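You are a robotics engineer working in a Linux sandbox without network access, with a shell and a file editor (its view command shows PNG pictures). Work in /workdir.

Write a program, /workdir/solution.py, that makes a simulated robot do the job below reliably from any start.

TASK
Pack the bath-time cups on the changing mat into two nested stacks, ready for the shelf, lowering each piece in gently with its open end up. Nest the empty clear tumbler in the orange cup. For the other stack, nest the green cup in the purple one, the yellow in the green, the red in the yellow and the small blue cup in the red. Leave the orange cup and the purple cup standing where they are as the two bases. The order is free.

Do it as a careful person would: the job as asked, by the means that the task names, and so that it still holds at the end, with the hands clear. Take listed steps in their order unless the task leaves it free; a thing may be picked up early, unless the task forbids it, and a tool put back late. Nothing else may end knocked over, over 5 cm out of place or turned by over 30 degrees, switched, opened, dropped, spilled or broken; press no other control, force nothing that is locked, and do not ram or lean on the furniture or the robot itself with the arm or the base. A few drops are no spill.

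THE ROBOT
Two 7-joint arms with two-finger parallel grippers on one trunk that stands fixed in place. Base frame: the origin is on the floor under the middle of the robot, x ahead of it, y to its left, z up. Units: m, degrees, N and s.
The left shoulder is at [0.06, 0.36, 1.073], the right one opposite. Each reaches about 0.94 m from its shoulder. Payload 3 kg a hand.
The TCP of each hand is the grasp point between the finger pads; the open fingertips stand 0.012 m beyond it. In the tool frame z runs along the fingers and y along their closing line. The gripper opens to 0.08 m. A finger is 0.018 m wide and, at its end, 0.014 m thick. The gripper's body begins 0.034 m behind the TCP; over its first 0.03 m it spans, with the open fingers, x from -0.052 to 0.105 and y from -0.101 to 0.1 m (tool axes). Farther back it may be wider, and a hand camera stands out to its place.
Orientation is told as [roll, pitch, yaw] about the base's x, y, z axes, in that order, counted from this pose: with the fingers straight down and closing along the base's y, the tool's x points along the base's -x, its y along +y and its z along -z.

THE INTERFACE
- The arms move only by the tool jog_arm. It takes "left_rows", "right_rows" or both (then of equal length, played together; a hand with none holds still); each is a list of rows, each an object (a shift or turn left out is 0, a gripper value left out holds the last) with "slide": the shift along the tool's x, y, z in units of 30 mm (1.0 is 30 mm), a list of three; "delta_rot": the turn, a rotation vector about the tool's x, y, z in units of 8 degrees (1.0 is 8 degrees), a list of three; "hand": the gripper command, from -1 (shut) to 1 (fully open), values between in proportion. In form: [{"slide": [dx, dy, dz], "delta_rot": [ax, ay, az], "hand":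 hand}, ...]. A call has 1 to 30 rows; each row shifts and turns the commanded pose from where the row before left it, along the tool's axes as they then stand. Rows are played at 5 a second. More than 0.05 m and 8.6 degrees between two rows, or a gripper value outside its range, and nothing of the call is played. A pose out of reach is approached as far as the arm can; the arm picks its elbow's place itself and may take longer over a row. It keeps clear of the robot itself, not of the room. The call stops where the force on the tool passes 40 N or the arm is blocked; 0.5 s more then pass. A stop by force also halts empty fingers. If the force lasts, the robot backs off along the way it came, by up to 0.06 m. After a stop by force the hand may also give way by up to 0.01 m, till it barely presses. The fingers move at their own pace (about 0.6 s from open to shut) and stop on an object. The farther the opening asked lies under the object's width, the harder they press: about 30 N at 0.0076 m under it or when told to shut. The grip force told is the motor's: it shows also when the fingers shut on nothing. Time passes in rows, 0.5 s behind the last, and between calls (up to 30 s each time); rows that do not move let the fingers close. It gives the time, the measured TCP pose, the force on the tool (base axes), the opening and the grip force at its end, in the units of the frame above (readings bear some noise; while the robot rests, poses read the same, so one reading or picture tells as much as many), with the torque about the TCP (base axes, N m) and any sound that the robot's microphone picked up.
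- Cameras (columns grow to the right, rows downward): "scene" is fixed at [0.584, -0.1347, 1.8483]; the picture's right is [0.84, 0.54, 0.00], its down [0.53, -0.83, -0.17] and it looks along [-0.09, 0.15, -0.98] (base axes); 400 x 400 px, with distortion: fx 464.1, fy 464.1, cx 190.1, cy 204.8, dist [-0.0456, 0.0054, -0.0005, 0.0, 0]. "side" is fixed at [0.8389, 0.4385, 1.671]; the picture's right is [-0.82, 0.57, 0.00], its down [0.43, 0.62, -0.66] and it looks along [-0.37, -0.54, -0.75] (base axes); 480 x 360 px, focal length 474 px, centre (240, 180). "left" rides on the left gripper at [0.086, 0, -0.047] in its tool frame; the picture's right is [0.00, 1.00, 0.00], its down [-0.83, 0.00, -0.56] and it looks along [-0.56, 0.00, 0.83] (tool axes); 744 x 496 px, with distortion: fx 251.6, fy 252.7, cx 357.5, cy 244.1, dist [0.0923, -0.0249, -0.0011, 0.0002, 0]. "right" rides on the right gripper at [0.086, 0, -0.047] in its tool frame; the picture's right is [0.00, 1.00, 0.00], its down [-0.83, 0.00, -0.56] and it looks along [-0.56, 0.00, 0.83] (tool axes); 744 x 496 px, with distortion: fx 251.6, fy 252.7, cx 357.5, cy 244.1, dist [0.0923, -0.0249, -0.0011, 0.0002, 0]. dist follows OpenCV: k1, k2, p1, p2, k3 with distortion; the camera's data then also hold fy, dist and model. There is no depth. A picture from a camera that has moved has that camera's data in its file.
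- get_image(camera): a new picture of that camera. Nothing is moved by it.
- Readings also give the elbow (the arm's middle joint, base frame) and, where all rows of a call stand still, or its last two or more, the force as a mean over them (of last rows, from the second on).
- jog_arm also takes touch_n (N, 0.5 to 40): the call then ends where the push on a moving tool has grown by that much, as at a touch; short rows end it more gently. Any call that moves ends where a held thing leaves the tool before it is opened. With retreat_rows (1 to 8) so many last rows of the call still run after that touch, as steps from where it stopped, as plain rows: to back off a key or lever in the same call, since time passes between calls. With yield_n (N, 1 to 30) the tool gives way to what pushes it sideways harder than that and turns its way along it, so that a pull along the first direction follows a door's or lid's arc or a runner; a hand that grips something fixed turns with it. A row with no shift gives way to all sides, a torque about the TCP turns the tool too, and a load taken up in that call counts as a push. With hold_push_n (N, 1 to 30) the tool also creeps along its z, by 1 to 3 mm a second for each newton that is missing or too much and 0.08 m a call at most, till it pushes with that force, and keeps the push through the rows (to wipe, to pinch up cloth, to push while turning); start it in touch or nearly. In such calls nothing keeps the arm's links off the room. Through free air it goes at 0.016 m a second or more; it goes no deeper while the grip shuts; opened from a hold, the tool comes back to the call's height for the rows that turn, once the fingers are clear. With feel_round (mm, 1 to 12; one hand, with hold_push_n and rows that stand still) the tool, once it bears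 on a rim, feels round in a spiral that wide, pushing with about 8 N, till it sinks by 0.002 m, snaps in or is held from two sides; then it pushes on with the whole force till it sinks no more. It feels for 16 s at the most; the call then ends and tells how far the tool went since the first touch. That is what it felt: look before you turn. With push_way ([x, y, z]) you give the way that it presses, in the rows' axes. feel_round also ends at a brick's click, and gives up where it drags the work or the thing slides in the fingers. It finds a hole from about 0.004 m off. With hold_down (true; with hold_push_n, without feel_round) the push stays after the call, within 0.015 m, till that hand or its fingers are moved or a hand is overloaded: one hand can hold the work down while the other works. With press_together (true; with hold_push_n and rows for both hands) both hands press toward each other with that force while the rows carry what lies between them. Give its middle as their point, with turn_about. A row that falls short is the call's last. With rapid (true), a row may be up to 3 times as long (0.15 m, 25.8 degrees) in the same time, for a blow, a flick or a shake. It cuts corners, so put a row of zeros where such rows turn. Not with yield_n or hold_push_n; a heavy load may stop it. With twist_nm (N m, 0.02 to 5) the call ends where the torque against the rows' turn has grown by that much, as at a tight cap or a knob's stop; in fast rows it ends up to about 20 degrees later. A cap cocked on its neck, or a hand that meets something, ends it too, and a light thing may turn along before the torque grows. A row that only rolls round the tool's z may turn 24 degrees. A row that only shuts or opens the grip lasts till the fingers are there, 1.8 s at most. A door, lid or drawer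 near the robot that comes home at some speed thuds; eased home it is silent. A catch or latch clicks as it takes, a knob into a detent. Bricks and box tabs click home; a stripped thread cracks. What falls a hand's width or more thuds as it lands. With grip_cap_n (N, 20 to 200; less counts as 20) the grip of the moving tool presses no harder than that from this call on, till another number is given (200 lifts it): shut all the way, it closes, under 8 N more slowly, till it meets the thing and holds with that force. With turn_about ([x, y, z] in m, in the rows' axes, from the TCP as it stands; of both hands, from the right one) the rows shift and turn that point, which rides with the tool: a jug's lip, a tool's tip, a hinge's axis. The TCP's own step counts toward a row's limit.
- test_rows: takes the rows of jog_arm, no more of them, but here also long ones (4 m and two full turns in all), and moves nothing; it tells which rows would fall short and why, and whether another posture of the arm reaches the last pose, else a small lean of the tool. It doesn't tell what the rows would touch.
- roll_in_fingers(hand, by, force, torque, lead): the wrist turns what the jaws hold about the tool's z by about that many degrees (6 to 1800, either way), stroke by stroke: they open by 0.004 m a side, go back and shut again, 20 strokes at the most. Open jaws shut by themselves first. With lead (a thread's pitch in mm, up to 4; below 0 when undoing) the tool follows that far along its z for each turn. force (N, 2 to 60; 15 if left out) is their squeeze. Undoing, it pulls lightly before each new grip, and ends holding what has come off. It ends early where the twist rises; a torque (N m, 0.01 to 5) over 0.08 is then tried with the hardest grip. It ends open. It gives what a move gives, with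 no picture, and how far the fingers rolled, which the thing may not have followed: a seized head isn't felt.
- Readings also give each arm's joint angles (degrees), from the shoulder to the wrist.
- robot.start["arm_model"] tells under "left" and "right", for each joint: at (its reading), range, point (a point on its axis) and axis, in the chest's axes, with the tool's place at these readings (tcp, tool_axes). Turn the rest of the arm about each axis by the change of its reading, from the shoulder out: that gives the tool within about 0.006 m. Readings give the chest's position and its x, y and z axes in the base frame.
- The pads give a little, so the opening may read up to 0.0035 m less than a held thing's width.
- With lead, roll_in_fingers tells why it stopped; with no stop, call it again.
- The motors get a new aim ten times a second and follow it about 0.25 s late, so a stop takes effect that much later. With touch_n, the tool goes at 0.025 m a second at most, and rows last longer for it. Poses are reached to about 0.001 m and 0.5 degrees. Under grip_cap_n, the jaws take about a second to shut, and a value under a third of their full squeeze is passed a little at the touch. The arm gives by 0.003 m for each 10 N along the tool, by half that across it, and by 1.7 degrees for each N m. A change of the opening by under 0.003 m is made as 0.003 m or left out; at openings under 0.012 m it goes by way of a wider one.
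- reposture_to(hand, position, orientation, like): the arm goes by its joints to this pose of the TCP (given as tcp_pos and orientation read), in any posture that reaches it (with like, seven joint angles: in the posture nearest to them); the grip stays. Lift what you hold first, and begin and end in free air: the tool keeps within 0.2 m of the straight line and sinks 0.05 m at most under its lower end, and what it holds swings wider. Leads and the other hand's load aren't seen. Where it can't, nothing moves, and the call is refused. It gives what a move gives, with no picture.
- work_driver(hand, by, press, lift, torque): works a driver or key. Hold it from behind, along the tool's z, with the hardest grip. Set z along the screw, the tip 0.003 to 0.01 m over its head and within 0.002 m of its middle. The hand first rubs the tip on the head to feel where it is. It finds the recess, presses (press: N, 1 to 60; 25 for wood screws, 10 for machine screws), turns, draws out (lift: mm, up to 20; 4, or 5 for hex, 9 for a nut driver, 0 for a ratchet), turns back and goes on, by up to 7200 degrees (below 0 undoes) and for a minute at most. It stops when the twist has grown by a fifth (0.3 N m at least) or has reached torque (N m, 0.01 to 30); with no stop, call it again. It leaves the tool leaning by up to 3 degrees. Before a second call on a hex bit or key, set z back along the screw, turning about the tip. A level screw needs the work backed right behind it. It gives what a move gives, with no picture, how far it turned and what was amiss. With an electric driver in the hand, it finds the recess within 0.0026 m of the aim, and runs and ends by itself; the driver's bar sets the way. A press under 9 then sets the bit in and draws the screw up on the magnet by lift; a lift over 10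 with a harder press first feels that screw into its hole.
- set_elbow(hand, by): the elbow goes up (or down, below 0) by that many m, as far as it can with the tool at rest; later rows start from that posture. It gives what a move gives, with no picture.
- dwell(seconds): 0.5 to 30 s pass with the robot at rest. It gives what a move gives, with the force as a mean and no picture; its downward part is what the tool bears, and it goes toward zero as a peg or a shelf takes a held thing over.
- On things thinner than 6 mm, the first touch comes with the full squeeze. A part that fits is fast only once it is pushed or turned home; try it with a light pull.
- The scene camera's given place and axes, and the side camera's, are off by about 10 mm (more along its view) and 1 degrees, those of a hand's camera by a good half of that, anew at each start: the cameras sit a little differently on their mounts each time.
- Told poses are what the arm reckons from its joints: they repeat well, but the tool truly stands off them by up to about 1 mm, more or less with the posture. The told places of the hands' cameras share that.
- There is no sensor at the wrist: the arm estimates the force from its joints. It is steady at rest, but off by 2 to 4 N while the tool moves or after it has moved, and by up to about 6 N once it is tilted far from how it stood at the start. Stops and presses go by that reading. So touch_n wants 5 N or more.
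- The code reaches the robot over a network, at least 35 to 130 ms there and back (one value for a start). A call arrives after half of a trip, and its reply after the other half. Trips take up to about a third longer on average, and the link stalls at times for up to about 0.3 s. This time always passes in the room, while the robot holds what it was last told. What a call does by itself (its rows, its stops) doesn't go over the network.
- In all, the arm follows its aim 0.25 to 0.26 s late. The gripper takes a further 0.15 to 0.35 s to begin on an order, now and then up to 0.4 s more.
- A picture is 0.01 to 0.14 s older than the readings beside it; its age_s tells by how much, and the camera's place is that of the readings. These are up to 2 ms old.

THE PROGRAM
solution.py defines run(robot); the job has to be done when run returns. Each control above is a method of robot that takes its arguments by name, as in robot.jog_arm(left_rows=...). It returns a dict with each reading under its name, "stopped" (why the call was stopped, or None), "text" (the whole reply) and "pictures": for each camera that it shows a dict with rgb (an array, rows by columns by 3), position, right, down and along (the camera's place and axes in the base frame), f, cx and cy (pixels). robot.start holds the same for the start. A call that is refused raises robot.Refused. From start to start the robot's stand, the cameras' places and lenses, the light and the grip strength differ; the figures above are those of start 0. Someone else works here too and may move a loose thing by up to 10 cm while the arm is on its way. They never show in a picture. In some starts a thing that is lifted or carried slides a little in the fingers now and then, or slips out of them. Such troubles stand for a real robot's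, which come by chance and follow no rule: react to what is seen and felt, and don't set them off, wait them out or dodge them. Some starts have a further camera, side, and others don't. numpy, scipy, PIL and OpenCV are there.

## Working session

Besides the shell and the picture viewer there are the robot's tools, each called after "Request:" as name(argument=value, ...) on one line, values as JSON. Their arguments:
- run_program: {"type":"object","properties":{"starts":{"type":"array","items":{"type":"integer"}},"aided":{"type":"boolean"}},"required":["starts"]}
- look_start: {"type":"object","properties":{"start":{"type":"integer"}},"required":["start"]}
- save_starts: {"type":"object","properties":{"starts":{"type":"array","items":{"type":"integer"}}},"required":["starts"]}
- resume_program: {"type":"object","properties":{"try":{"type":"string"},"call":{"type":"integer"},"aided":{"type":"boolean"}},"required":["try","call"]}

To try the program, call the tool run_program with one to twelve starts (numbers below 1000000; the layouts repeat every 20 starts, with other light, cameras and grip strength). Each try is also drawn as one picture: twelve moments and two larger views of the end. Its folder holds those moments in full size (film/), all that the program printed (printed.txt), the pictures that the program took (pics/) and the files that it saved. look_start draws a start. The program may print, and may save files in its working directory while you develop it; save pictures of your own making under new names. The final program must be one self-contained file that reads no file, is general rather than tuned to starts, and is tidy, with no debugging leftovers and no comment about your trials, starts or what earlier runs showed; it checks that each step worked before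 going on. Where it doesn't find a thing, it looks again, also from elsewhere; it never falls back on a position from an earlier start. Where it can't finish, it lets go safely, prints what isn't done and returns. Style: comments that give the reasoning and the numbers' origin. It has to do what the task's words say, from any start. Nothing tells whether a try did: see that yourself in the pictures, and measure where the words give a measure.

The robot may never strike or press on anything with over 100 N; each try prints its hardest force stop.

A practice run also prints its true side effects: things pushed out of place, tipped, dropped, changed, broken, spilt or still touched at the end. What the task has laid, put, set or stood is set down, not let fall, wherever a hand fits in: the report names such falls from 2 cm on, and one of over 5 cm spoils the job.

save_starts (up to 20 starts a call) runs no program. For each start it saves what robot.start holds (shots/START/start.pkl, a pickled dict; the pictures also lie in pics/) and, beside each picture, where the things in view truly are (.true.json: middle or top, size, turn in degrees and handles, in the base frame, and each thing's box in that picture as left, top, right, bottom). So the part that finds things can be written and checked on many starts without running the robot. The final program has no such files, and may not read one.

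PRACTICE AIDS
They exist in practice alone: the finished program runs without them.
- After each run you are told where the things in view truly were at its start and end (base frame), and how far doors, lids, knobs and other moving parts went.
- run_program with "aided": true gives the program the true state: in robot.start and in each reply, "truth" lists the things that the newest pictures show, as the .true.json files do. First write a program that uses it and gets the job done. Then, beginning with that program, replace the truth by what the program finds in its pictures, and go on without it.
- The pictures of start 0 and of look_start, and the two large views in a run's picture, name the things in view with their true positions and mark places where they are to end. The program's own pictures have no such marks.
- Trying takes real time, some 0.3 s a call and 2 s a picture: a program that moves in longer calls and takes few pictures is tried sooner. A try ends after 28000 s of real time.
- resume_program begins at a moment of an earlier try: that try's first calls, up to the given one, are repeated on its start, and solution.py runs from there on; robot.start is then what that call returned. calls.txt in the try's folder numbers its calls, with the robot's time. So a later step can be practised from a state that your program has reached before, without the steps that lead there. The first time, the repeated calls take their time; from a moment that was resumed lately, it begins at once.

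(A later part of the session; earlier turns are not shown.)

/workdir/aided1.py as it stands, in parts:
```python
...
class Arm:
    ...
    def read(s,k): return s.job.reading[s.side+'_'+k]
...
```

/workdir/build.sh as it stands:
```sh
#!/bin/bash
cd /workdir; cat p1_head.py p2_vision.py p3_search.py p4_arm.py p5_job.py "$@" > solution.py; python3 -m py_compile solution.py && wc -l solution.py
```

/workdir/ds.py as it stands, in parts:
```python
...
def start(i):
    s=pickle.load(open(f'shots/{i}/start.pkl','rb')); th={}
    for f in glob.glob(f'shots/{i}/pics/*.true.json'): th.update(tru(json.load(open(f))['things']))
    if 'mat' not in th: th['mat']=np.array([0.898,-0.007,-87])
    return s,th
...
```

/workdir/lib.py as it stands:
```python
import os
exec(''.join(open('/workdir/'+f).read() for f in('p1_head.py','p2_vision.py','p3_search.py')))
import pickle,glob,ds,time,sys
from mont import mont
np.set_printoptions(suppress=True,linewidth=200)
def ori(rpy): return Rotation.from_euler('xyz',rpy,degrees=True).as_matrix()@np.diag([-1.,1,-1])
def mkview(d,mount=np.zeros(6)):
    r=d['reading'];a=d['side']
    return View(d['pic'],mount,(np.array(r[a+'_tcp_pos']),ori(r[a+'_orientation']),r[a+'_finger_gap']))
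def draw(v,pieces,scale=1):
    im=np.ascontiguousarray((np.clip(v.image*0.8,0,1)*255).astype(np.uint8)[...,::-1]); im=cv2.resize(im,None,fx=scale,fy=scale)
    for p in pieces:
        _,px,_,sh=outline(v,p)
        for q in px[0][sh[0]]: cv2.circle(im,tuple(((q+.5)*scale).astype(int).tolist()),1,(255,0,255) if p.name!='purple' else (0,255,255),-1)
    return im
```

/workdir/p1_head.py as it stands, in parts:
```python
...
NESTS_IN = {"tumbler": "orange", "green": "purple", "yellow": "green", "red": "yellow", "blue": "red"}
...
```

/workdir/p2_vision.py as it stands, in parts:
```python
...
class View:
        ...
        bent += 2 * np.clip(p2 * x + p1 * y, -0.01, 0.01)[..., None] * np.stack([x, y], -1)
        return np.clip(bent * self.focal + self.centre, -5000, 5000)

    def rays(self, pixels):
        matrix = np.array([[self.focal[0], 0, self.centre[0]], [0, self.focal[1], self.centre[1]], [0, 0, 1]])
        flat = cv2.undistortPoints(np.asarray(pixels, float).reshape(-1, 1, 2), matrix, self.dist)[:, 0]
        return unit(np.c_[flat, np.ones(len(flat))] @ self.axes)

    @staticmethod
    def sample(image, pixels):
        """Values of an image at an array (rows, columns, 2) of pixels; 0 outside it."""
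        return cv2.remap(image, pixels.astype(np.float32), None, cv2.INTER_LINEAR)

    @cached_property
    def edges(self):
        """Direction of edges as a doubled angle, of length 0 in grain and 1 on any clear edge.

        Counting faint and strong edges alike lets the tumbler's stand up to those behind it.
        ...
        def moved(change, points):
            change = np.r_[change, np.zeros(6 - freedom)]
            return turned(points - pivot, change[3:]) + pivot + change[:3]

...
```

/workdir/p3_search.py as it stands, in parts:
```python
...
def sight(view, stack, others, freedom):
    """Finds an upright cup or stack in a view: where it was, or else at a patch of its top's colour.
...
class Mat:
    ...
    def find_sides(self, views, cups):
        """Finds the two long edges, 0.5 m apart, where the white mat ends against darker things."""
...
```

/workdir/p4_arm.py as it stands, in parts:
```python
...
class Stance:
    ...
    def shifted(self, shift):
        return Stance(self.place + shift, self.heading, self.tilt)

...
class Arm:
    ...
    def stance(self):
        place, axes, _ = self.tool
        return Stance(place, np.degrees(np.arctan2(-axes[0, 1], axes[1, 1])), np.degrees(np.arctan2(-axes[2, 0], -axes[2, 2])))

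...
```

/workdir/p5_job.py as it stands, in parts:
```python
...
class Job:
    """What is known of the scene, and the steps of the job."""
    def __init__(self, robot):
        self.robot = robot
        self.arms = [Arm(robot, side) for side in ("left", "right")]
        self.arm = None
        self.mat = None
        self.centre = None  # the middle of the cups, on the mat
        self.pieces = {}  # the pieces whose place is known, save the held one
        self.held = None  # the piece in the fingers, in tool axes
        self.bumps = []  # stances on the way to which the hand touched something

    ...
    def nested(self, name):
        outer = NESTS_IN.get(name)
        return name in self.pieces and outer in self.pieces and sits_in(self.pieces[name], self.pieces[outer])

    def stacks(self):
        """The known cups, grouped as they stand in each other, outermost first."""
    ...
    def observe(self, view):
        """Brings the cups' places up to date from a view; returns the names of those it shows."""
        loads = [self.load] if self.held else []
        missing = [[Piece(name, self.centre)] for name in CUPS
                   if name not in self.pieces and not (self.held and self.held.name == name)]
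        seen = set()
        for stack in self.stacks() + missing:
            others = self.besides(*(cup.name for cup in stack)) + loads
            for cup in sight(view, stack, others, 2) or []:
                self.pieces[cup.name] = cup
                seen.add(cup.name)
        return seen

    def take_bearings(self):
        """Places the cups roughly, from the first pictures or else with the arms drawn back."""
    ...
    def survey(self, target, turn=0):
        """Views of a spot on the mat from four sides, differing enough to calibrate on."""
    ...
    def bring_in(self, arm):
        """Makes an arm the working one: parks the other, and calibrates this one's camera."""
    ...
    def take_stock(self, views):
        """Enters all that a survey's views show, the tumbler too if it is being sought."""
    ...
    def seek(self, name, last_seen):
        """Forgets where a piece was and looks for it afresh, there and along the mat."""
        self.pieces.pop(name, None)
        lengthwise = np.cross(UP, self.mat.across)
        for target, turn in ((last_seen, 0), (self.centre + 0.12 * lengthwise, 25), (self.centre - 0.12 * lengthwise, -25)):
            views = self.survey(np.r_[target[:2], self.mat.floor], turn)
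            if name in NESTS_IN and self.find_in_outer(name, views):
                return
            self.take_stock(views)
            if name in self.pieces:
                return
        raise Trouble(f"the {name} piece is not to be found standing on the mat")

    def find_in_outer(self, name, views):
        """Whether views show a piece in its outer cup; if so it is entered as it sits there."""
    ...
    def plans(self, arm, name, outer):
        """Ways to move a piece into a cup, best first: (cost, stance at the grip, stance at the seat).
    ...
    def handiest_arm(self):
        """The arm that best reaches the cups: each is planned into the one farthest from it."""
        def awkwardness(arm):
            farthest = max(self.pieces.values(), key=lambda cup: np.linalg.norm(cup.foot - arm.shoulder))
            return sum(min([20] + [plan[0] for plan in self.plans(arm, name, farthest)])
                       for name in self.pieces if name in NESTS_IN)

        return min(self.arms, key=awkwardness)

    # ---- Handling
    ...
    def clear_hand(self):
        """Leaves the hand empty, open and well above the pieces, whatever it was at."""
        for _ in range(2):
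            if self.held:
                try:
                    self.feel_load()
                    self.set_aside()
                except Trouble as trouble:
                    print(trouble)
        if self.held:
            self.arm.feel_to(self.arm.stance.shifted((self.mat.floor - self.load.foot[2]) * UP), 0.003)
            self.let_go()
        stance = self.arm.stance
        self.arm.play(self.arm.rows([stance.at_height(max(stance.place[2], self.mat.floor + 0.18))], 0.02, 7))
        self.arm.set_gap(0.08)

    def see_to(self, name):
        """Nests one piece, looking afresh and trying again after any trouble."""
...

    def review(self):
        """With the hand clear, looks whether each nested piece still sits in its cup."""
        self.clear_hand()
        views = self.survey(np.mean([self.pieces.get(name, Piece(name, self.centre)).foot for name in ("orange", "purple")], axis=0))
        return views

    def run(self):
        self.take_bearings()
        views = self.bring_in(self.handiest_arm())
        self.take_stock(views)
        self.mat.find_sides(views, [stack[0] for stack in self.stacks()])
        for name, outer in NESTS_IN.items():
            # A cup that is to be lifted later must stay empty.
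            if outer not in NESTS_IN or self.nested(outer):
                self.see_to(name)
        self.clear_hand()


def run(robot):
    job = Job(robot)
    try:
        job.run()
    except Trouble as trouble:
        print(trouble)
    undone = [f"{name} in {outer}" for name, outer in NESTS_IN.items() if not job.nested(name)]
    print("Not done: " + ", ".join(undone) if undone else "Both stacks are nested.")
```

View /workdir/view/a.png

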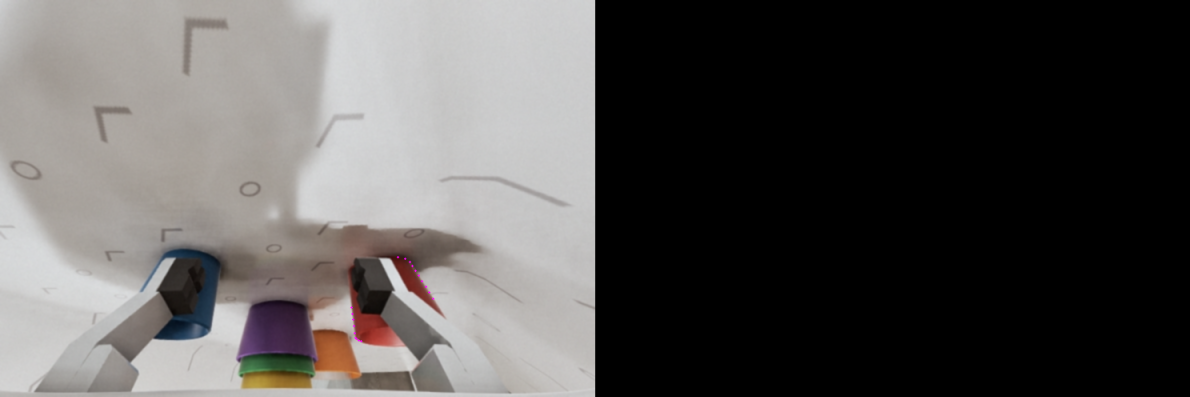

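Request:
run_program(starts=[0,1,11])

```text
start 0: the program ran to its end; ended at 148 s after 123 calls; force stops 0; side effects: none; picture: runs/008_start0/film.png
truly, at the start (base frame, m): toothbrush glass middle [0.615, -0.148, 0.982], turned -45.0 degrees; stacking cup middle [0.742, 0.092, 0.949], turned -45.0 degrees; stacking cup middle [0.573, 0.064, 0.949], turned -45.0 degrees; stacking cup middle [0.658, 0.007, 0.949], turned -45.0 degrees; stacking cup middle [0.714, -0.078, 0.949], turned -45.0 degrees; stacking cup middle [0.509, -0.028, 0.949], turned -45.0 degrees; stacking cup middle [0.573, -0.078, 0.949], turned -45.0 degrees; changing mat middle [0.746, 0.1, 0.949], turned -42.0 degrees; wash corner light switch middle [0.664, -0.613, 1.12], turned to 7.0 degrees (shut -7.0, open 7.0)
truly, at the end (base frame, m): toothbrush glass middle [0.744, 0.092, 0.986], turned -45.0 degrees; stacking cup middle [0.742, 0.092, 0.949], turned -45.0 degrees; stacking cup middle [0.658, 0.007, 0.959], turned -25.0 degrees; stacking cup middle [0.658, 0.007, 0.949], turned -45.0 degrees; stacking cup middle [0.658, 0.007, 0.969], turned -45.0 degrees; stacking cup middle [0.658, 0.007, 0.979], turned -44.0 degrees; stacking cup middle [0.658, 0.007, 0.989], turned -45.0 degrees; changing mat middle [0.746, 0.1, 0.949], turned -42.0 degrees; baby powder flip cap middle [1.039, -0.022, 1.014], turned to -0.0 degrees (shut 0.0, open 150.0); lid middle [1.006, -0.171, 0.983], turned -45.0 degrees; baby powder bottle middle [1.039, -0.021, 0.954], turned -45.0 degrees; barrier cream tub middle [1.006, -0.171, 0.94], turned -45.0 degrees; cold water stop valve handle middle [1.08, -0.089, 1.023], turned to 90.0 degrees (shut 0.0, open 90.0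)
truly, parts that move: wash corner light switch turns from -7 (shut) to 7 (open) degrees: 7 at the start, 7 to 7 on the way, 7 at the end; baby powder flip cap turns from 0 (shut) to 150 (open) degrees: -0 at the start, -0 to -0 on the way, -0 at the end; washing machine start button slides from 0 (shut) to 2 (open) mm: -0 at the start, -0 to -0 on the way, -0 at the end; cold water stop valve handle turns from 0 (shut) to 90 (open) degrees: 90 at the start, 90 to 90 on the way, 90 at the end; baby lotion flip cap turns from 0 (shut) to 150 (open) degrees: -0 at the start, -0 to -0 on the way, -0 at the end
Both stacks are nested.

start 1: the program ran to its end; ended at 155 s after 128 calls; force stops 0; side effects: none; picture: runs/008_start1/film.png
truly, at the start (base frame, m): toothbrush glass middle [0.28, -0.49, 0.982], turned -90.0 degrees; stacking cup middle [0.54, -0.41, 0.949], turned -90.0 degrees; stacking cup middle [0.4, -0.31, 0.949], turned -90.0 degrees; stacking cup middle [0.42, -0.41, 0.949], turned -90.0 degrees; stacking cup middle [0.4, -0.51, 0.949], turned -90.0 degrees; stacking cup middle [0.29, -0.33, 0.949], turned -90.0 degrees; stacking cup middle [0.3, -0.41, 0.949], turned -90.0 degrees; changing mat middle [0.548, -0.407, 0.949], turned -87.0 degrees; toothpaste dispenser tongue middle [0.892, -0.078, 1.206], slid to -0.0 (shut 0.0, open 0.016); toothpaste tube middle [0.905, -0.078, 1.333], turned -90.0 degrees; water heater stop valve handle middle [0.603, -0.776, 1.231], turned to 90.0 degrees (shut 0.0, open 90.0); basin tap lever middle [0.754, 0.258, 1.071], turned to -0.0 degrees (shut 0.0, open 22.0); face serum pump middle [0.881, 0.005, 1.083], slid to -0.0 (shut 0.0, open 0.014)
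truly, at the end (base frame, m): toothbrush glass middle [0.542, -0.412, 0.986], turned -91.0 degrees; stacking cup middle [0.54, -0.41, 0.949], turned -90.0 degrees; stacking cup middle [0.421, -0.41, 0.959], turned -92.0 degrees; stacking cup middle [0.421, -0.41, 0.949], turned -90.0 degrees; stacking cup middle [0.421, -0.41, 0.968], turned -89.0 degrees; stacking cup middle [0.421, -0.411, 0.978], turned -94.0 degrees; stacking cup middle [0.421, -0.411, 0.988], turned -87.0 degrees; changing mat middle [0.548, -0.407, 0.949], turned -87.0 degrees; baby powder flip cap middle [0.669, -0.7, 1.014], turned to -0.0 degrees (shut 0.0, open 150.0); baby powder bottle middle [0.67, -0.7, 0.954], turned -90.0 degrees; lid middle [0.54, -0.782, 0.983], turned -90.0 degrees; barrier cream tub middle [0.54, -0.782, 0.94], turned -90.0 degrees; patterned hand towel middle [0.53, 0.65, 1.201], its own corners [[0.404, 0.651, 1.012], [0.661, 0.637, 1.016], [0.655, 0.644, 1.045], [0.405, 0.656, 1.049]], 5% lying open
truly, parts that move: toothpaste dispenser tongue slides from 0 (shut) to 16 (open) mm: -0 at the start, -0 to -0 on the way, -0 at the end; water heater stop valve handle turns from 0 (shut) to 90 (open) degrees: 90 at the start, 90 to 90 on the way, 90 at the end; basin tap lever turns from 0 (shut) to 22 (open) degrees: -0 at the start, -0 to -0 on the way, -0 at the end; face serum pump slides from 0 (shut) to 14 (open) mm: -0 at the start, -0 to -0 on the way, -0 at the end; basin tap heat collar turns from -45 (shut) to 45 (open) degrees: 0 at the start, 0 to 0 on the way, 0 at the end; baby powder flip cap turns from 0 (shut) to 150 (open) degrees: -0 at the start, -0 to -0 on the way, -0 at the end
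Both stacks are nested.

start 11: the program ran to its end; ended at 141 s after 122 calls; force stops 0; side effects: none; picture: runs/008_start11/film.png
truly, at the start (base frame, m): toothbrush glass middle [0.63, -0.09, 0.982], turned -90.0 degrees; stacking cup middle [0.89, -0.01, 0.949], turned -90.0 degrees; stacking cup middle [0.75, 0.09, 0.949], turned -90.0 degrees; stacking cup middle [0.77, -0.01, 0.949], turned -90.0 degrees; stacking cup middle [0.75, -0.11, 0.949], turned -90.0 degrees; stacking cup middle [0.64, 0.07, 0.949], turned -90.0 degrees; stacking cup middle [0.65, -0.01, 0.949], turned -90.0 degrees
truly, at the end (base frame, m): toothbrush glass middle [0.9, -0.01, 0.986], turned -90.0 degrees; stacking cup middle [0.896, -0.01, 0.949], turned -90.0 degrees; stacking cup middle [0.771, -0.011, 0.959], turned -150.0 degrees; stacking cup middle [0.771, -0.011, 0.949], turned -90.0 degrees; stacking cup middle [0.771, -0.011, 0.968], turned -110.0 degrees; stacking cup middle [0.77, -0.011, 0.978], turned -80.0 degrees; stacking cup middle [0.77, -0.011, 0.988], turned -89.0 degrees; wash corner light switch middle [0.336, -0.453, 1.12], turned to 7.0 degrees (shut -7.0, open 7.0); changing mat middle [0.898, -0.007, 0.949], turned -87.0 degrees; laundry light switch middle [0.336, -0.489, 1.12], turned to 7.0 degrees (shut -7.0, open 7.0); baby powder flip cap middle [1.019, -0.3, 1.014], turned to -0.0 degrees (shut 0.0, open 150.0); lid middle [0.89, -0.382, 0.983], turned -90.0 degrees; baby powder bottle middle [1.02, -0.3, 0.954], turned -90.0 degrees; barrier cream tub middle [0.89, -0.382, 0.94], turned -90.0 degrees
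truly, parts that move: washing machine start button slides from 0 (shut) to 2 (open) mm: -0 at the start, -0 to -0 on the way, -0 at the end; baby powder flip cap turns from 0 (shut) to 150 (open) degrees: -0 at the start, -0 to -0 on the way, -0 at the end; cold water stop valve handle turns from 0 (shut) to 90 (open) degrees: 90 at the start, 90 to 90 on the way, 90 at the end; water heater stop valve handle turns from 0 (shut) to 90 (open) degrees: 90 at the start, 90 to 90 on the way, 90 at the end; baby lotion flip cap turns from 0 (shut) to 150 (open) degrees: -0 at the start, -0 to -0 on the way, -0 at the end; wash corner light switch turns from -7 (shut) to 7 (open) degrees: 7 at the start, 7 to 7 on the way, 7 at the end; laundry light switch turns from -7 (shut) to 7 (open) degrees: 7 at the start, 7 to 7 on the way, 7 at the end
Both stacks are nested.
```

```bash
cd /workdir && sed -n 1,100p runs/008_start11/log.txt | cut -c1-170 | grep -v -E "find_tumbler|find_held|hold \[|feel_to|-> 0.00"; grep -h "^ *jog" runs/008_start11/log.txt | sed 's/.*E \[/[/; s/ F.*//' | sort -t, -k2 -n | sed -n '1p;$p'
```

```text
 take_bearings []
 handiest_arm []
   ->  (0.9s)
 bring_in [ ]
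     jog 2.4 1 <S [0.4937, -0.2677, 1.2243] h-0 t-0> gap 0.08 0.1 E [0.0229, -0.3558, 1.3969] F [0.2, 0.0, 0.0]  
     jog 8.3 27 <S [0.3613, -0.2677, 1.2238] h-0 t-0> gap 0.08 0.0 E [-0.101, -0.3719, 1.357] F [2.4, -0.4, 0.0]  
   jog 9.1 1 <S [0.5724, 0.2659, 1.2256] h-0 t-0> gap 0.08 0.1 E [0.1009, 0.3492, 1.3971] F [-0.2, 0.3, -0.5]  
   survey [ [0.7402, 0.0033, 0.9267] 0]
     jog 12.5 14 <S [0.6974, 0.0551, 1.1121] h-78 t-10> gap 0.08 0.2 E [0.2929, 0.2591, 1.2789] F [-1.8, -0.9, -0.5]  
     look 0
     jog 15.3 10 <S [0.6376, 0.0569, 1.112] h-27 t10> gap 0.08 0.0 E [0.1911, 0.304, 1.367] F [-1.5, 0.0, -1.9]  
     look 1
     jog 18.4 12 <S [0.6728, 0.0217, 1.1143] h32 t-15> gap 0.08 0.0 E [0.2902, 0.2641, 1.284] F [0.3, -0.5, -2.4]  
     look 2
     jog 21.1 10 <S [0.6092, 0.0745, 1.1448] h-17 t-25> gap 0.08 0.0 E [0.2841, 0.2691, 1.2921] F [-1.4, 0.0, -0.7]  
     look 3
     -> [view view view view] (0.2s)
   calibrate 
     -> [[0.0017, -0.0015, 0.0038, 0.0032, -0.0033, -0.0013] 0.0017] (1.1s)
   -> [view view view view] (1.4s)
   -> [<tumbler [0.6292, -0.0892, 0.9284] lean 0> 0.3336] (1.9s)
 see_to [ tumbler]
   hover [ tumbler]
     jog 28.6 14 <S [0.5883, -0.0556, 1.0688] h-40 t55> gap 0.08 0.1 E [0.1819, 0.2731, 1.363] F [2.3, 1.2, 1.0]  
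     jog 29.4 1 <S [0.5882, -0.0558, 1.0687] h-40 t55> gap 0.08 0.1 E [0.1819, 0.2731, 1.363] F [0.8, 1.0, 1.4]  
     -> [<S [0.6292, -0.0892, 1.0314] h-40 t55> <S [0.8885, -0.0099, 1.0364] h-40 t55>] (0.2s)
   track [ tumbler]
     look 4
       -> [<tumbler [0.6297, -0.0892, 0.9284] lean 0> 0.2893] (0.1s)
       -> [<tumbler [0.6297, -0.0892, 0.9284] lean 0> 0.2893] (0.1s)
     -> [0.0005, 0.0, 0.0] (0.3s)
     jog 31.3 5 <S [0.6046, -0.0679, 1.0546] h-40 t55> gap 0.08 0.0 E [0.196, 0.2571, 1.3509] F [1.9, 2.1, 1.5]  
   track [ tumbler]
     look 5
       -> [<tumbler [0.6282, -0.0887, 0.9284] lean 0> 0.3319] (0.1s)
       -> [<tumbler [0.6282, -0.0887, 0.9284] lean 0> 0.3319] (0.1s)
     -> [-0.0015, 0.0005, 0.0] (0.3s)
     jog 34.3 10 <S [0.6276, -0.0885, 1.0316] h-40 t55> gap 0.08 0.1 E [0.2219, 0.2381, 1.329] F [2.0, 2.7, 2.6]  
   track [ tumbler]
     look 6
       -> [<tumbler [0.6292, -0.0892, 0.9284] lean 0> 0.3084] (0.1s)
       -> [<tumbler [0.6292, -0.0892, 0.9284] lean 0> 0.3084] (0.1s)
     -> [0.001, -0.0005, 0.0] (0.3s)
   take [ tumbler]
     jog 36.4 1 <S [0.628, -0.0884, 1.0314] h-40 t55> gap 0.0629 17.0 E [0.224, 0.24, 1.3291] F [3.1, 1.5, 0.5]  
     jog 37.6 3 <S [0.6281, -0.0884, 1.0569] h-40 t55> gap 0.0629 17.5 E [0.2171, 0.2512, 1.3382] F [3.3, 2.4, 0.9]  
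     look_at_load []
       look 7
         -> [<tumbler [0.6293, -0.0892, 0.9539] lean 0> 0.2603] (0.3s)
       -> [view [purple orange yellow]] (0.4s)
   lower_in [ tumbler -40]
     jog 42.3 18 <S [0.8963, -0.0088, 1.0914] h-40 t55> gap 0.0629 17.2 E [0.364, 0.289, 1.17] F [1.8, 1.3, 0.1]  
     look_at_load []
       look 8
         -> [<tumbler [0.8977, -0.0083, 0.9884] lean 1> 0.2419] (0.3s)
       -> [view []] (0.4s)
     jog 43.7 2 <S [0.8974, -0.0095, 1.0831] h-40 t55> gap 0.0629 17.2 E [0.365, 0.2879, 1.1649] F [2.2, 1.4, 0.9]  
       jog 47.5 16 <S [0.8976, -0.0096, 1.0354] h-40 t55> gap 0.0629 17.0 E [0.3701, 0.289, 1.1481] F [1.2, 2.5, 0.9]  
     look_at_load []
       look 9
         -> [<tumbler [0.8985, -0.0099, 0.9324] lean 0> 0.2134] (0.3s)
       -> [view [orange]] (0.4s)
   let_go []
     jog 48.9 1 <S [0.8975, -0.0098, 1.0358] h-40 t55> gap 0.0789 0.1 E [0.3701, 0.289, 1.1481] F [1.6, 2.0, 0.9]  
     jog 50.6 6 <S [0.866, 0.0169, 1.0645] h-40 t55> gap 0.0789 0.0 E [0.354, 0.329, 1.2121] F [1.1, 1.3, 0.1]  
     -> <tumbler [0.8985, -0.0099, 0.9324] lean 0> (0.0s)
   look 10
   find_in_outer [ tumbler [view]]
       -> [<tumbler [0.9014, -0.0107, 0.9334] lean 0> 0.2467] (0.1s)
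     -> True (0.1s)
 see_to [ green]
   hover [ green]
     jog 55.1 16 <S [0.7412, 0.0829, 1.0311] h40 t10> gap 0.0789 0.0 E [0.2818, 0.261, 1.291] F [0.4, 0.7, 0.0]  
     jog 55.9 1 <S [0.7414, 0.0829, 1.0311] h40 t10> gap 0.0789 0.1 E [0.2831, 0.261, 1.2909] F [0.3, 0.4, -0.3]  
     -> [<S [0.7495, 0.09, 0.9664] h40 t10> <S [0.7744, -0.0106, 0.9764] h-20 t10>] (0.3s)
[-0.101, -0.3719, 1.357]
[0.1009, 0.3492, 1.3971]
```

```bash
cd /workdir && python3 - <<'E'
s=open('p2_vision.py').read()
s=s.replace('''    @staticmethod
    def sample(''','''    def doubt(self, point):
        """How far off a level place is if a pixel and 1 mm of height are: far off in a grazing view."""
        sight_line = point - self.position
        level, drop = np.linalg.norm(sight_line[:2]), max(-sight_line[2], 0.01)
        return ((level ** 2 + drop ** 2) / self.focal[0] + 0.001 * level) / drop

    @staticmethod
    def sample(''')
open('p2_vision.py','w').write(s)
s=open('p5_job.py').read()
s=s.replace('''            for cup in sight(view, stack, others, 2) or []:
                self.pieces[cup.name] = cup
                seen.add(cup.name)
        return seen
''','''            cups = sight(view, stack, others, 2)
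            if not cups:
                continue
            # A sighting is weighed against the earlier ones, unless it shows that the cup was moved.
            shift = cups[0].foot - stack[0].foot
            old, new = self.doubts.get(stack[0].name, 1.0), view.doubt(cups[0].middle)
            weight = 1 if np.linalg.norm(shift) > 2 * np.hypot(old, new) else old ** 2 / (old ** 2 + new ** 2)
            for cup in stack:
                self.pieces[cup.name] = cup.shifted(weight * shift)
                self.doubts[cup.name] = max(np.sqrt(weight) * new, 0.002)
                seen.add(cup.name)
        return seen
''')
s=s.replace('''        self.held = None  # the piece''','''        self.doubts = {}  # how far off those places may be
        self.held = None  # the piece''')
s=s.replace('''        self.pieces.pop(name, None)
        lengthwise''','''        self.pieces.pop(name, None)
        self.doubts.pop(name, None)
        lengthwise''')
s=s.replace('''        return min(self.arms, key=awkwardness)
''','''        # Near ties go to the first arm, so that the choice doesn't hang on a few rough millimetres.
        first, second = self.arms
        return second if 1.3 * awkwardness(second) + 1 < awkwardness(first) else first
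''')
i=s.index('    def review(self):'); j=s.index('def run(robot):')
s=s[:i]+'''    def review(self):
        """Looks at everything once more, and forgets the pieces that are not seen to be in place."""
        views = self.survey(self.centre)
        seen = set().union(*(self.observe(view) for view in views))
        if self.find_in_outer("tumbler", views):
            seen.add("tumbler")
        self.pieces = {name: piece for name, piece in self.pieces.items() if name in seen}
        self.take_stock(views)

    def undone(self):
        return [name for name in NESTS_IN if not self.nested(name)]

    def run(self):
        self.take_bearings()
        views = self.bring_in(self.handiest_arm())
        self.take_stock(views)
        self.mat.find_sides(views, [stack[0] for stack in self.stacks()])
        for _ in range(2):
            for name in self.undone():
                # A cup that has yet to be lifted must stay empty.
                if NESTS_IN[name] not in self.undone():
                    self.see_to(name)
            self.review()
            if not self.undone():
                return


def run(robot):
    job = Job(robot)
    try:
        job.run()
    except Trouble as trouble:
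        print(trouble)
    if job.arm:
        job.clear_hand()
    undone = ", ".join(f"{name} in {NESTS_IN[name]}" for name in job.undone())
    print(f"Not done: {undone}." if undone else "Both stacks are nested.")
'''
s=s.replace("max(stance.place[2], self.mat.floor + 0.18)","max(stance.place[2], self.mat.floor + 0.2)")
open('p5_job.py','w').write(s)
from lib import *
for i in(0,2,3,5,1,4,11,14,17):
    exec(open('p4_arm.py').read()+open('p5_job.py').read())
    s,th=ds.start(i)
    class Rb: start=s
    j=Job(Rb); j.take_bearings(); o=[]
    for arm in j.arms:
        far=max(j.pieces.values(), key=lambda cup: np.linalg.norm(cup.foot - arm.shoulder))
        o.append([round(float(min([20]+[p[0] for p in j.plans(arm,n,far)])),1) for n in j.pieces if n in NESTS_IN])
    print(i,o,j.handiest_arm().side)
E
./build.sh devlog.py
```

```text
0 [[0.2, 0.3, 0.3, 0.2], [0.8, 1.2, 0.9, 0.9]] left
2 [[0.0, 0.0, 0.0, 0.0], [0.6, 0.8, 0.5, 0.6]] left
3 [[0.2, 0.2, 0.3, 0.2], [0.7, 0.9, 0.7, 0.7]] left
5 [[0.0, 0.0, 0.0, 0.0], [0.6, 0.8, 0.5, 0.6]] left
1 [[20.0, 20.0, 20.0, 20.0], [0.2, 0.2, 1.2, 1.8]] right
4 [[20.0, 20.0, 20.0, 20.0], [0.1, 0.1, 0.9, 1.3]] right
11 [[20.0, 20.0, 20.0, 20.0], [20.0, 20.0, 20.0, 20.0]] left
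14 [[20.0, 20.0, 20.0, 20.0], [20.0, 20.0, 20.0, 20.0]] left
17 [[20.0, 20.0, 20.0, 20.0], [20.0, 20.0, 20.0, 20.0]] left
1247 solution.py
```

```bash
cd /workdir && cat build.sh && wc -l p*.py devlog.py && cat p1_head.py p2_vision.py
```

```text
#!/bin/bash
cd /workdir; cat p1_head.py p2_vision.py p3_search.py p4_arm.py p5_job.py "$@" > solution.py; python3 -m py_compile solution.py && wc -l solution.py
   47 p1_head.py
  283 p2_vision.py
  214 p3_search.py
  169 p4_arm.py
  473 p5_job.py
   61 devlog.py
 1247 total
"""Packs the bath-time cups into two nested stacks.

One arm does the job. Its hand camera is first calibrated on the cups themselves; then each
piece is taken by its rim from outside, measured in the fingers, lowered into its outer cup
and checked. Lengths are in m, angles in degrees and places in the base frame, unless noted.
"""
from functools import cached_property

import cv2
import numpy as np
from scipy.optimize import least_squares
from scipy.spatial.transform import Rotation

UP = np.array([0.0, 0.0, 1.0])
LEVEL = np.array([1.0, 1.0, 0.0])

# Every piece is a cut cone. Radius at the foot, radius at the rim and height, as measured
# from their outlines in the hand cameras' pictures.
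SHAPES = {
    "orange": (0.0352, 0.0413, 0.040),
    "purple": (0.0322, 0.0378, 0.040),
    "green": (0.0292, 0.0343, 0.040),
    "yellow": (0.0262, 0.0308, 0.040),
    "red": (0.0232, 0.0273, 0.040),
    "blue": (0.0202, 0.0238, 0.040),
    "tumbler": (0.0258, 0.0315, 0.105),
}
CUPS = [name for name in SHAPES if name != "tumbler"]

# Inner piece: its outer cup. The tall tumbler goes first, out of the way of the small cups.
NESTS_IN = {"tumbler": "orange", "green": "purple", "yellow": "green", "red": "yellow", "blue": "red"}
# How far an inner foot comes to lie over the outer one: the tumbler stands on the orange
# cup's floor, the cups wedge in each other's walls.
SEAT_RISE = {name: 0.005 if name == "tumbler" else 0.010 for name in NESTS_IN}

# The force reading wanders by up to 4 N either way in motion, so a touch has to exceed 8 N.
TOUCH_N = 9
# The lightest grip there is; the pieces are thin plastic.
GRIP_N = 20


class Trouble(Exception):
    """A step did not end as it should."""


class OutOfReach(Trouble):
    """The working arm has no way to a piece."""


def unit(vectors):
    return vectors / (np.linalg.norm(vectors, axis=-1, keepdims=True) + 1e-12)


def turned(vectors, rotation_vector):
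    return Rotation.from_rotvec(rotation_vector).apply(vectors)


class Piece:
    """A cup or the tumbler: the middle of its foot, and its axis from foot to rim."""

    def __init__(self, name, foot, axis=UP):
        self.name = name
        self.foot = np.array(foot, float)
        self.axis = unit(np.array(axis, float))
        self.foot_radius, self.rim_radius, self.height = SHAPES[name]

    @property
    def rim(self):
        return self.foot + self.height * self.axis

    @property
    def middle(self):
        return self.foot + self.height / 2 * self.axis

    @property
    def lean(self):
        """Degrees off upright."""
        return np.degrees(np.arccos(np.clip(self.axis[2], -1, 1)))

    def shifted(self, shift):
        return Piece(self.name, self.foot + shift, self.axis)

    def carried(self, place, axes):
        """The piece as seen from outside the frame that it is given in."""
        return Piece(self.name, place + axes @ self.foot, axes @ self.axis)

    @property
    def frame(self):
        """Two directions across the piece and its axis, as rows."""
        across = unit(np.cross(self.axis, [1, 0, 0] if abs(self.axis[0]) < 0.8 else [0, 1, 0]))
        return np.array([across, np.cross(self.axis, across), self.axis])

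    def surface(self):
        """Rings of points round the piece, from foot to rim."""
        angles = np.arange(16) * np.pi / 8
        ring = np.c_[np.cos(angles), np.sin(angles)] @ self.frame[:2]
        return np.vstack(np.linspace(self.foot + self.foot_radius * ring, self.rim + self.rim_radius * ring, 4))

    def distance(self, points):
        """Distance of points from the piece taken as solid; below 0 inside it."""
        along = (points - self.foot) @ self.axis
        off_axis = np.linalg.norm(points - self.foot - along[..., None] * self.axis, axis=-1)
        side = off_axis - np.interp(along, [0, self.height], [self.foot_radius, self.rim_radius])
        end = np.maximum(-along, along - self.height)
        return np.where((side > 0) & (end > 0), np.hypot(side, end), np.maximum(side, end))


def colour_labels(balanced):
    """Index into CUPS for each pixel, -1 where it has no cup's colour."""
    hue, saturation, value = cv2.split(cv2.cvtColor(balanced, cv2.COLOR_RGB2HSV))
    hue = (hue + 30) % 360 - 30
    # In shade the warm colours drift toward red, so their borders follow the brightness.
    # They lie midway between the hues measured on the red, orange and yellow cups.
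    red_end = np.interp(value, [0.15, 0.35, 0.5, 1.0], [5, 9.5, 12, 14])
    orange_end = np.interp(value, [0.07, 0.17, 0.35, 0.6, 1.0], [11, 17, 26, 29, 35])
    # The mat's shadows are brownish, so dark and warm colours need more saturation to count;
    # bright ones need less, for sheen pales the cups' walls.
    warm = saturation > np.interp(value, [0.2, 0.45, 0.75], [0.55, 0.42, 0.27])
    cool = saturation > np.interp(value, [0.3, 0.65], [0.25, 0.13])
    regions = {
        "red": warm & (hue > -15) & (hue < red_end),
        "orange": warm & (hue >= red_end) & (hue < orange_end),
        "yellow": warm & (hue >= orange_end) & (hue < 62),
        "green": cool & (hue > 85) & (hue < 160),
        "blue": cool & (hue > 190) & (hue < 240),
        "purple": cool & (hue > 252) & (hue < 315),
    }
    labels = np.full(hue.shape, -1, np.int8)
    for name, region in regions.items():
        labels[region & (value > 0.05)] = CUPS.index(name)
    return labels


def finger_points(gap):
    """Corners of the two fingers in tool axes: 14 mm thick at the tip, 26 mm at the root."""
    return np.array([[[x, side * (gap / 2 + depth * thick), z]
                      for z, thick in ((0.012, 0.014), (-0.004, 0.015), (-0.02, 0.022), (-0.034, 0.026))
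                      for x in (-0.01, 0.0, 0.01) for depth in (0, 0.5, 1)] for side in (-1, 1)])


class View:
    """One picture with its camera. For a hand's camera, tool is (place, axes, opening)."""

    def __init__(self, picture, mount=np.zeros(6), tool=None):
        self.told_position = np.array(picture["position"], float)
        self.told_axes = np.array([picture["right"], picture["down"], picture["along"]], float)
        self.focal = np.array([picture["f"], picture.get("fy", picture["f"])], float)
        self.centre = np.array([picture["cx"], picture["cy"]], float)
        self.dist = np.array(picture.get("dist", np.zeros(5)), float)
        self.tool = tool
        self.set_mount(mount)

        # The mat is the largest bright, pale thing in view: it serves as white.
        smooth = cv2.GaussianBlur(np.asarray(picture["rgb"], np.float32), (0, 0), 0.8)
        coarse = smooth[::4, ::4].reshape(-1, 3)
        brightness = coarse.max(1)
        pale = coarse.min(1) >= 0.7 * brightness
        if pale.sum() < 50:
            pale[:] = True
        white = np.median(coarse[pale & (brightness >= np.percentile(brightness[pale], 60))], axis=0)
        self.image = (smooth / np.maximum(white, 1)).astype(np.float32)
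        self.labels = colour_labels(self.image)

        self.clear = np.ones(self.labels.shape, np.float32)
        if tool is not None:
            place, axes, gap = tool
            palm = np.array([[x, y, -0.033] for x in (-0.03, 0.0) for y in np.linspace(-0.1, 0.1, 9)])
            for part in (*finger_points(gap), palm):
                pixels = self.project(part @ axes.T + place)
                cv2.fillConvexPoly(self.clear, cv2.convexHull(pixels.astype(np.int32)), 0)
        self.clear = cv2.erode(self.clear, np.ones((9, 9)), borderValue=0)

    def set_mount(self, mount):
        """mount: how the camera truly sits, as a shift and a turn in its told axes."""
        self.position = self.told_position + mount[:3] @ self.told_axes
        self.axes = Rotation.from_rotvec(mount[3:]).as_matrix().T @ self.told_axes

    def project(self, points):
        """Pixels of points; those far outside the field come out far outside the picture."""
        local = (points - self.position) @ self.axes.T
        depth = np.maximum(local[..., 2], 1e-4)
        x, y = local[..., 0] / depth, local[..., 1] / depth
        k1, k2, p1, p2, k3 = self.dist
        # The lens polynomial folds back beyond the picture's corners (r = 1.8).
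        r2 = np.minimum(x * x + y * y, 3.3)
        gain = 1 + r2 * (k1 + r2 * (k2 + r2 * k3))
        bent = np.stack([x * gain + p2 * r2, y * gain + p1 * r2], -1)
        bent += 2 * np.clip(p2 * x + p1 * y, -0.01, 0.01)[..., None] * np.stack([x, y], -1)
        return np.clip(bent * self.focal + self.centre, -5000, 5000)

    def rays(self, pixels):
        matrix = np.array([[self.focal[0], 0, self.centre[0]], [0, self.focal[1], self.centre[1]], [0, 0, 1]])
        flat = cv2.undistortPoints(np.asarray(pixels, float).reshape(-1, 1, 2), matrix, self.dist)[:, 0]
        return unit(np.c_[flat, np.ones(len(flat))] @ self.axes)

    def doubt(self, point):
        """How far off a level place is if a pixel and 1 mm of height are: far off in a grazing view."""
        sight_line = point - self.position
        level, drop = np.linalg.norm(sight_line[:2]), max(-sight_line[2], 0.01)
        return ((level ** 2 + drop ** 2) / self.focal[0] + 0.001 * level) / drop

    @staticmethod
    def sample(image, pixels):
        """Values of an image at an array (rows, columns, 2) of pixels; 0 outside it."""
        return cv2.remap(image, pixels.astype(np.float32), None, cv2.INTER_LINEAR)

    @cached_property
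    def edges(self):
        """Direction of edges as a doubled angle, of length 0 in grain and 1 on any clear edge.

        Counting faint and strong edges alike lets the tumbler's stand up to those behind it.
        """
        logged = np.log(self.image + 0.1)
        dx, dy = cv2.Sobel(logged, -1, 1, 0), cv2.Sobel(logged, -1, 0, 1)
        xx, yy, xy = (dx * dx).sum(2), (dy * dy).sum(2), (dx * dy).sum(2)
        grain = np.median((xx + yy)[self.image[..., 1] >= np.median(self.image[..., 1])])
        return (np.dstack([xx - yy, 2 * xy]) / (xx + yy + 3 * grain + 1e-4)[..., None]).astype(np.float32)


def outline(view, piece, shifts=np.zeros((1, 3)), count=48):
    """The lines of a piece as a view sees it, for each of several shifts of the piece.

    Returns points, their pixels, outward normals in the picture, and which points show.
    An opaque cup shows its silhouette; the tumbler shows its whole rim and foot as well.
    """
    frame, feet = piece.frame, piece.foot + shifts
    eye = (view.position - feet) @ frame.T
    taper = (piece.rim_radius - piece.foot_radius) / piece.height
    bearing = np.arctan2(eye[:, 1], eye[:, 0])[:, None]
    # The wall faces the eye within this angle of the eye's bearing, and grazes there.
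    cosine = ((piece.foot_radius + taper * eye[:, 2]) / (np.hypot(eye[:, 0], eye[:, 1]) + 1e-9))[:, None]
    graze = np.arccos(np.clip(cosine, -1, 1))

    ring = (np.arange(count) + 0.5) * 2 * np.pi / count - np.pi
    steps = int(count * piece.height / (2 * np.pi * piece.rim_radius))
    line = (np.arange(steps) + 0.5) / steps
    ones = np.ones((len(feet), 1))
    angle = bearing + np.hstack([ones * ring, ones * ring[::2], graze + 0 * line, -graze + 0 * line])
    level = np.r_[np.ones(count), np.zeros(count // 2), line, line] * piece.height
    on_wall = np.arange(len(level)) >= count + count // 2
    facing = np.abs(angle - bearing) < graze
    cap_facing = np.where(level > 0, eye[:, 2:] > piece.height, eye[:, 2:] < 0)
    shows = np.where(on_wall, np.abs(cosine) < 1, (facing != cap_facing) | (piece.name == "tumbler"))

    radial = np.stack([np.cos(angle), np.sin(angle), 0 * angle], -1) @ frame
    points = (feet[:, None] + level[:, None] * piece.axis
              + (piece.foot_radius + taper * level)[:, None] * radial)
    tangents = np.where(on_wall[:, None], piece.axis + taper * radial, np.cross(piece.axis, radial))
    pixels = view.project(points)
    normals = unit(view.project(points + 1e-4 * tangents) - pixels)[..., ::-1] * [1, -1]
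    outward = pixels - view.project(piece.middle + shifts)[:, None]
    normals *= np.where((normals * outward).sum(-1) < 0, -1, 1)[..., None]
    return points, pixels, normals, shows & (view.sample(view.clear, pixels) > 0.99)


def unhidden(view, points, others):
    """Which points the camera sees past the other pieces (marched in 4 mm steps)."""
    march = points[:, None] + unit(view.position - points)[:, None] * np.arange(0, 0.2, 0.004)[:, None]
    seen = np.ones(len(points), bool)
    for other in others:
        seen &= other.distance(march).min(1) > 0.0015
    return seen


def find_borders(view, region, pixels, normals, reach):
    """Where a region (0 to 1) ends along each outward normal, within reach pixels.

    Returns the border's pixels, set on the steepest change of colour, and which were found.
    """
    offsets = np.arange(-reach - 4, reach + 4.1, 0.5)
    lines = pixels[:, None] + normals[:, None] * offsets[:, None]
    inside = view.sample(region, lines)
    step_shape = np.r_[np.ones(6), 0, -np.ones(6)][None] / 6
    step = cv2.filter2D(inside, -1, step_shape) * (np.abs(offsets) <= reach)
    best = np.argmax(np.minimum(step, 0.8) - 0.01 * np.abs(offsets) + 0.1 * step, axis=1)
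    slope = np.linalg.norm(np.gradient(view.sample(view.image, lines), axis=1), axis=2)
    weight = slope * (np.abs(offsets - offsets[best, None]) <= 3)
    weight = np.maximum(weight - 0.5 * weight.max(1, keepdims=True), 0) + 1e-12
    # The lens's blur lets the bright mat eat about half a pixel into what is darker.
    borders = pixels + normals * ((weight * offsets).sum(1) / weight.sum(1) + 0.55)[:, None]
    return borders, step[np.arange(len(best)), best] > 0.6


def match_cup(view, cup, others, reach):
    """Pairs the cup's expected outline with its colour's border in the picture.

    Returns the paired points, border pixels and normals, and how many points should show.
    """
    points, pixels, normals, shows = (part[0] for part in outline(view, cup))
    shows = shows & unhidden(view, points, others)
    region = (view.labels == CUPS.index(cup.name)).astype(np.float32)
    borders, found = find_borders(view, region, pixels, normals, reach)
    keep = shows & found & (view.sample(view.clear, borders[None])[0] > 0.99)
    return points[keep], borders[keep], normals[keep], shows.sum()


def misfit(view, points, borders, normals):
    return ((view.project(points) - borders) * normals).sum(1)


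def fit_cups(view, cups, others=(), freedom=3):
    """Fits one cup, or a stack as one body, to its outline in a view.

    freedom: 2 slides it, 3 also lifts it, 5 also leans it.
    Returns the cups, the share of their outline that the picture confirms, and that count.
    """
    # A border confirms the outline within 1.5 px, or within 2 mm where that is more.
    tolerance = np.clip(0.002 * view.focal[0] / np.linalg.norm(cups[-1].middle - view.position), 1.5, 6)
    for reach in (14, 7, max(3, round(tolerance))):
        matches = [match_cup(view, cup, [*others, *(c for c in cups if c is not cup)], reach) for cup in cups]
        points, borders, normals = (np.concatenate([match[k] for match in matches]) for k in range(3))
        if len(points) < 8:
            return cups, 0.0, 0
        pivot = cups[-1].middle

        def moved(change, points):
            change = np.r_[change, np.zeros(6 - freedom)]
            return turned(points - pivot, change[3:]) + pivot + change[:3]

        def residuals(change):
            # The weak pull to the last pose (1 px for 10 mm or 10 degrees) steadies short arcs.
            return np.r_[misfit(view, moved(change, points), borders, normals),
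                         change / [0.01, 0.01, 0.01, 0.17, 0.17][:freedom]]

        result = least_squares(residuals, np.zeros(freedom), loss="cauchy", f_scale=reach / 4,
                               x_scale=[0.001, 0.001, 0.001, 0.03, 0.03][:freedom], max_nfev=12)
        ends = [moved(result.x, np.array([cup.foot, cup.rim])) for cup in cups]
        cups = [Piece(cup.name, foot, rim - foot) for cup, (foot, rim) in zip(cups, ends)]
    confirmed = int((np.abs(result.fun[:-freedom]) < tolerance).sum())
    return cups, confirmed / sum(match[3] for match in matches), confirmed
```

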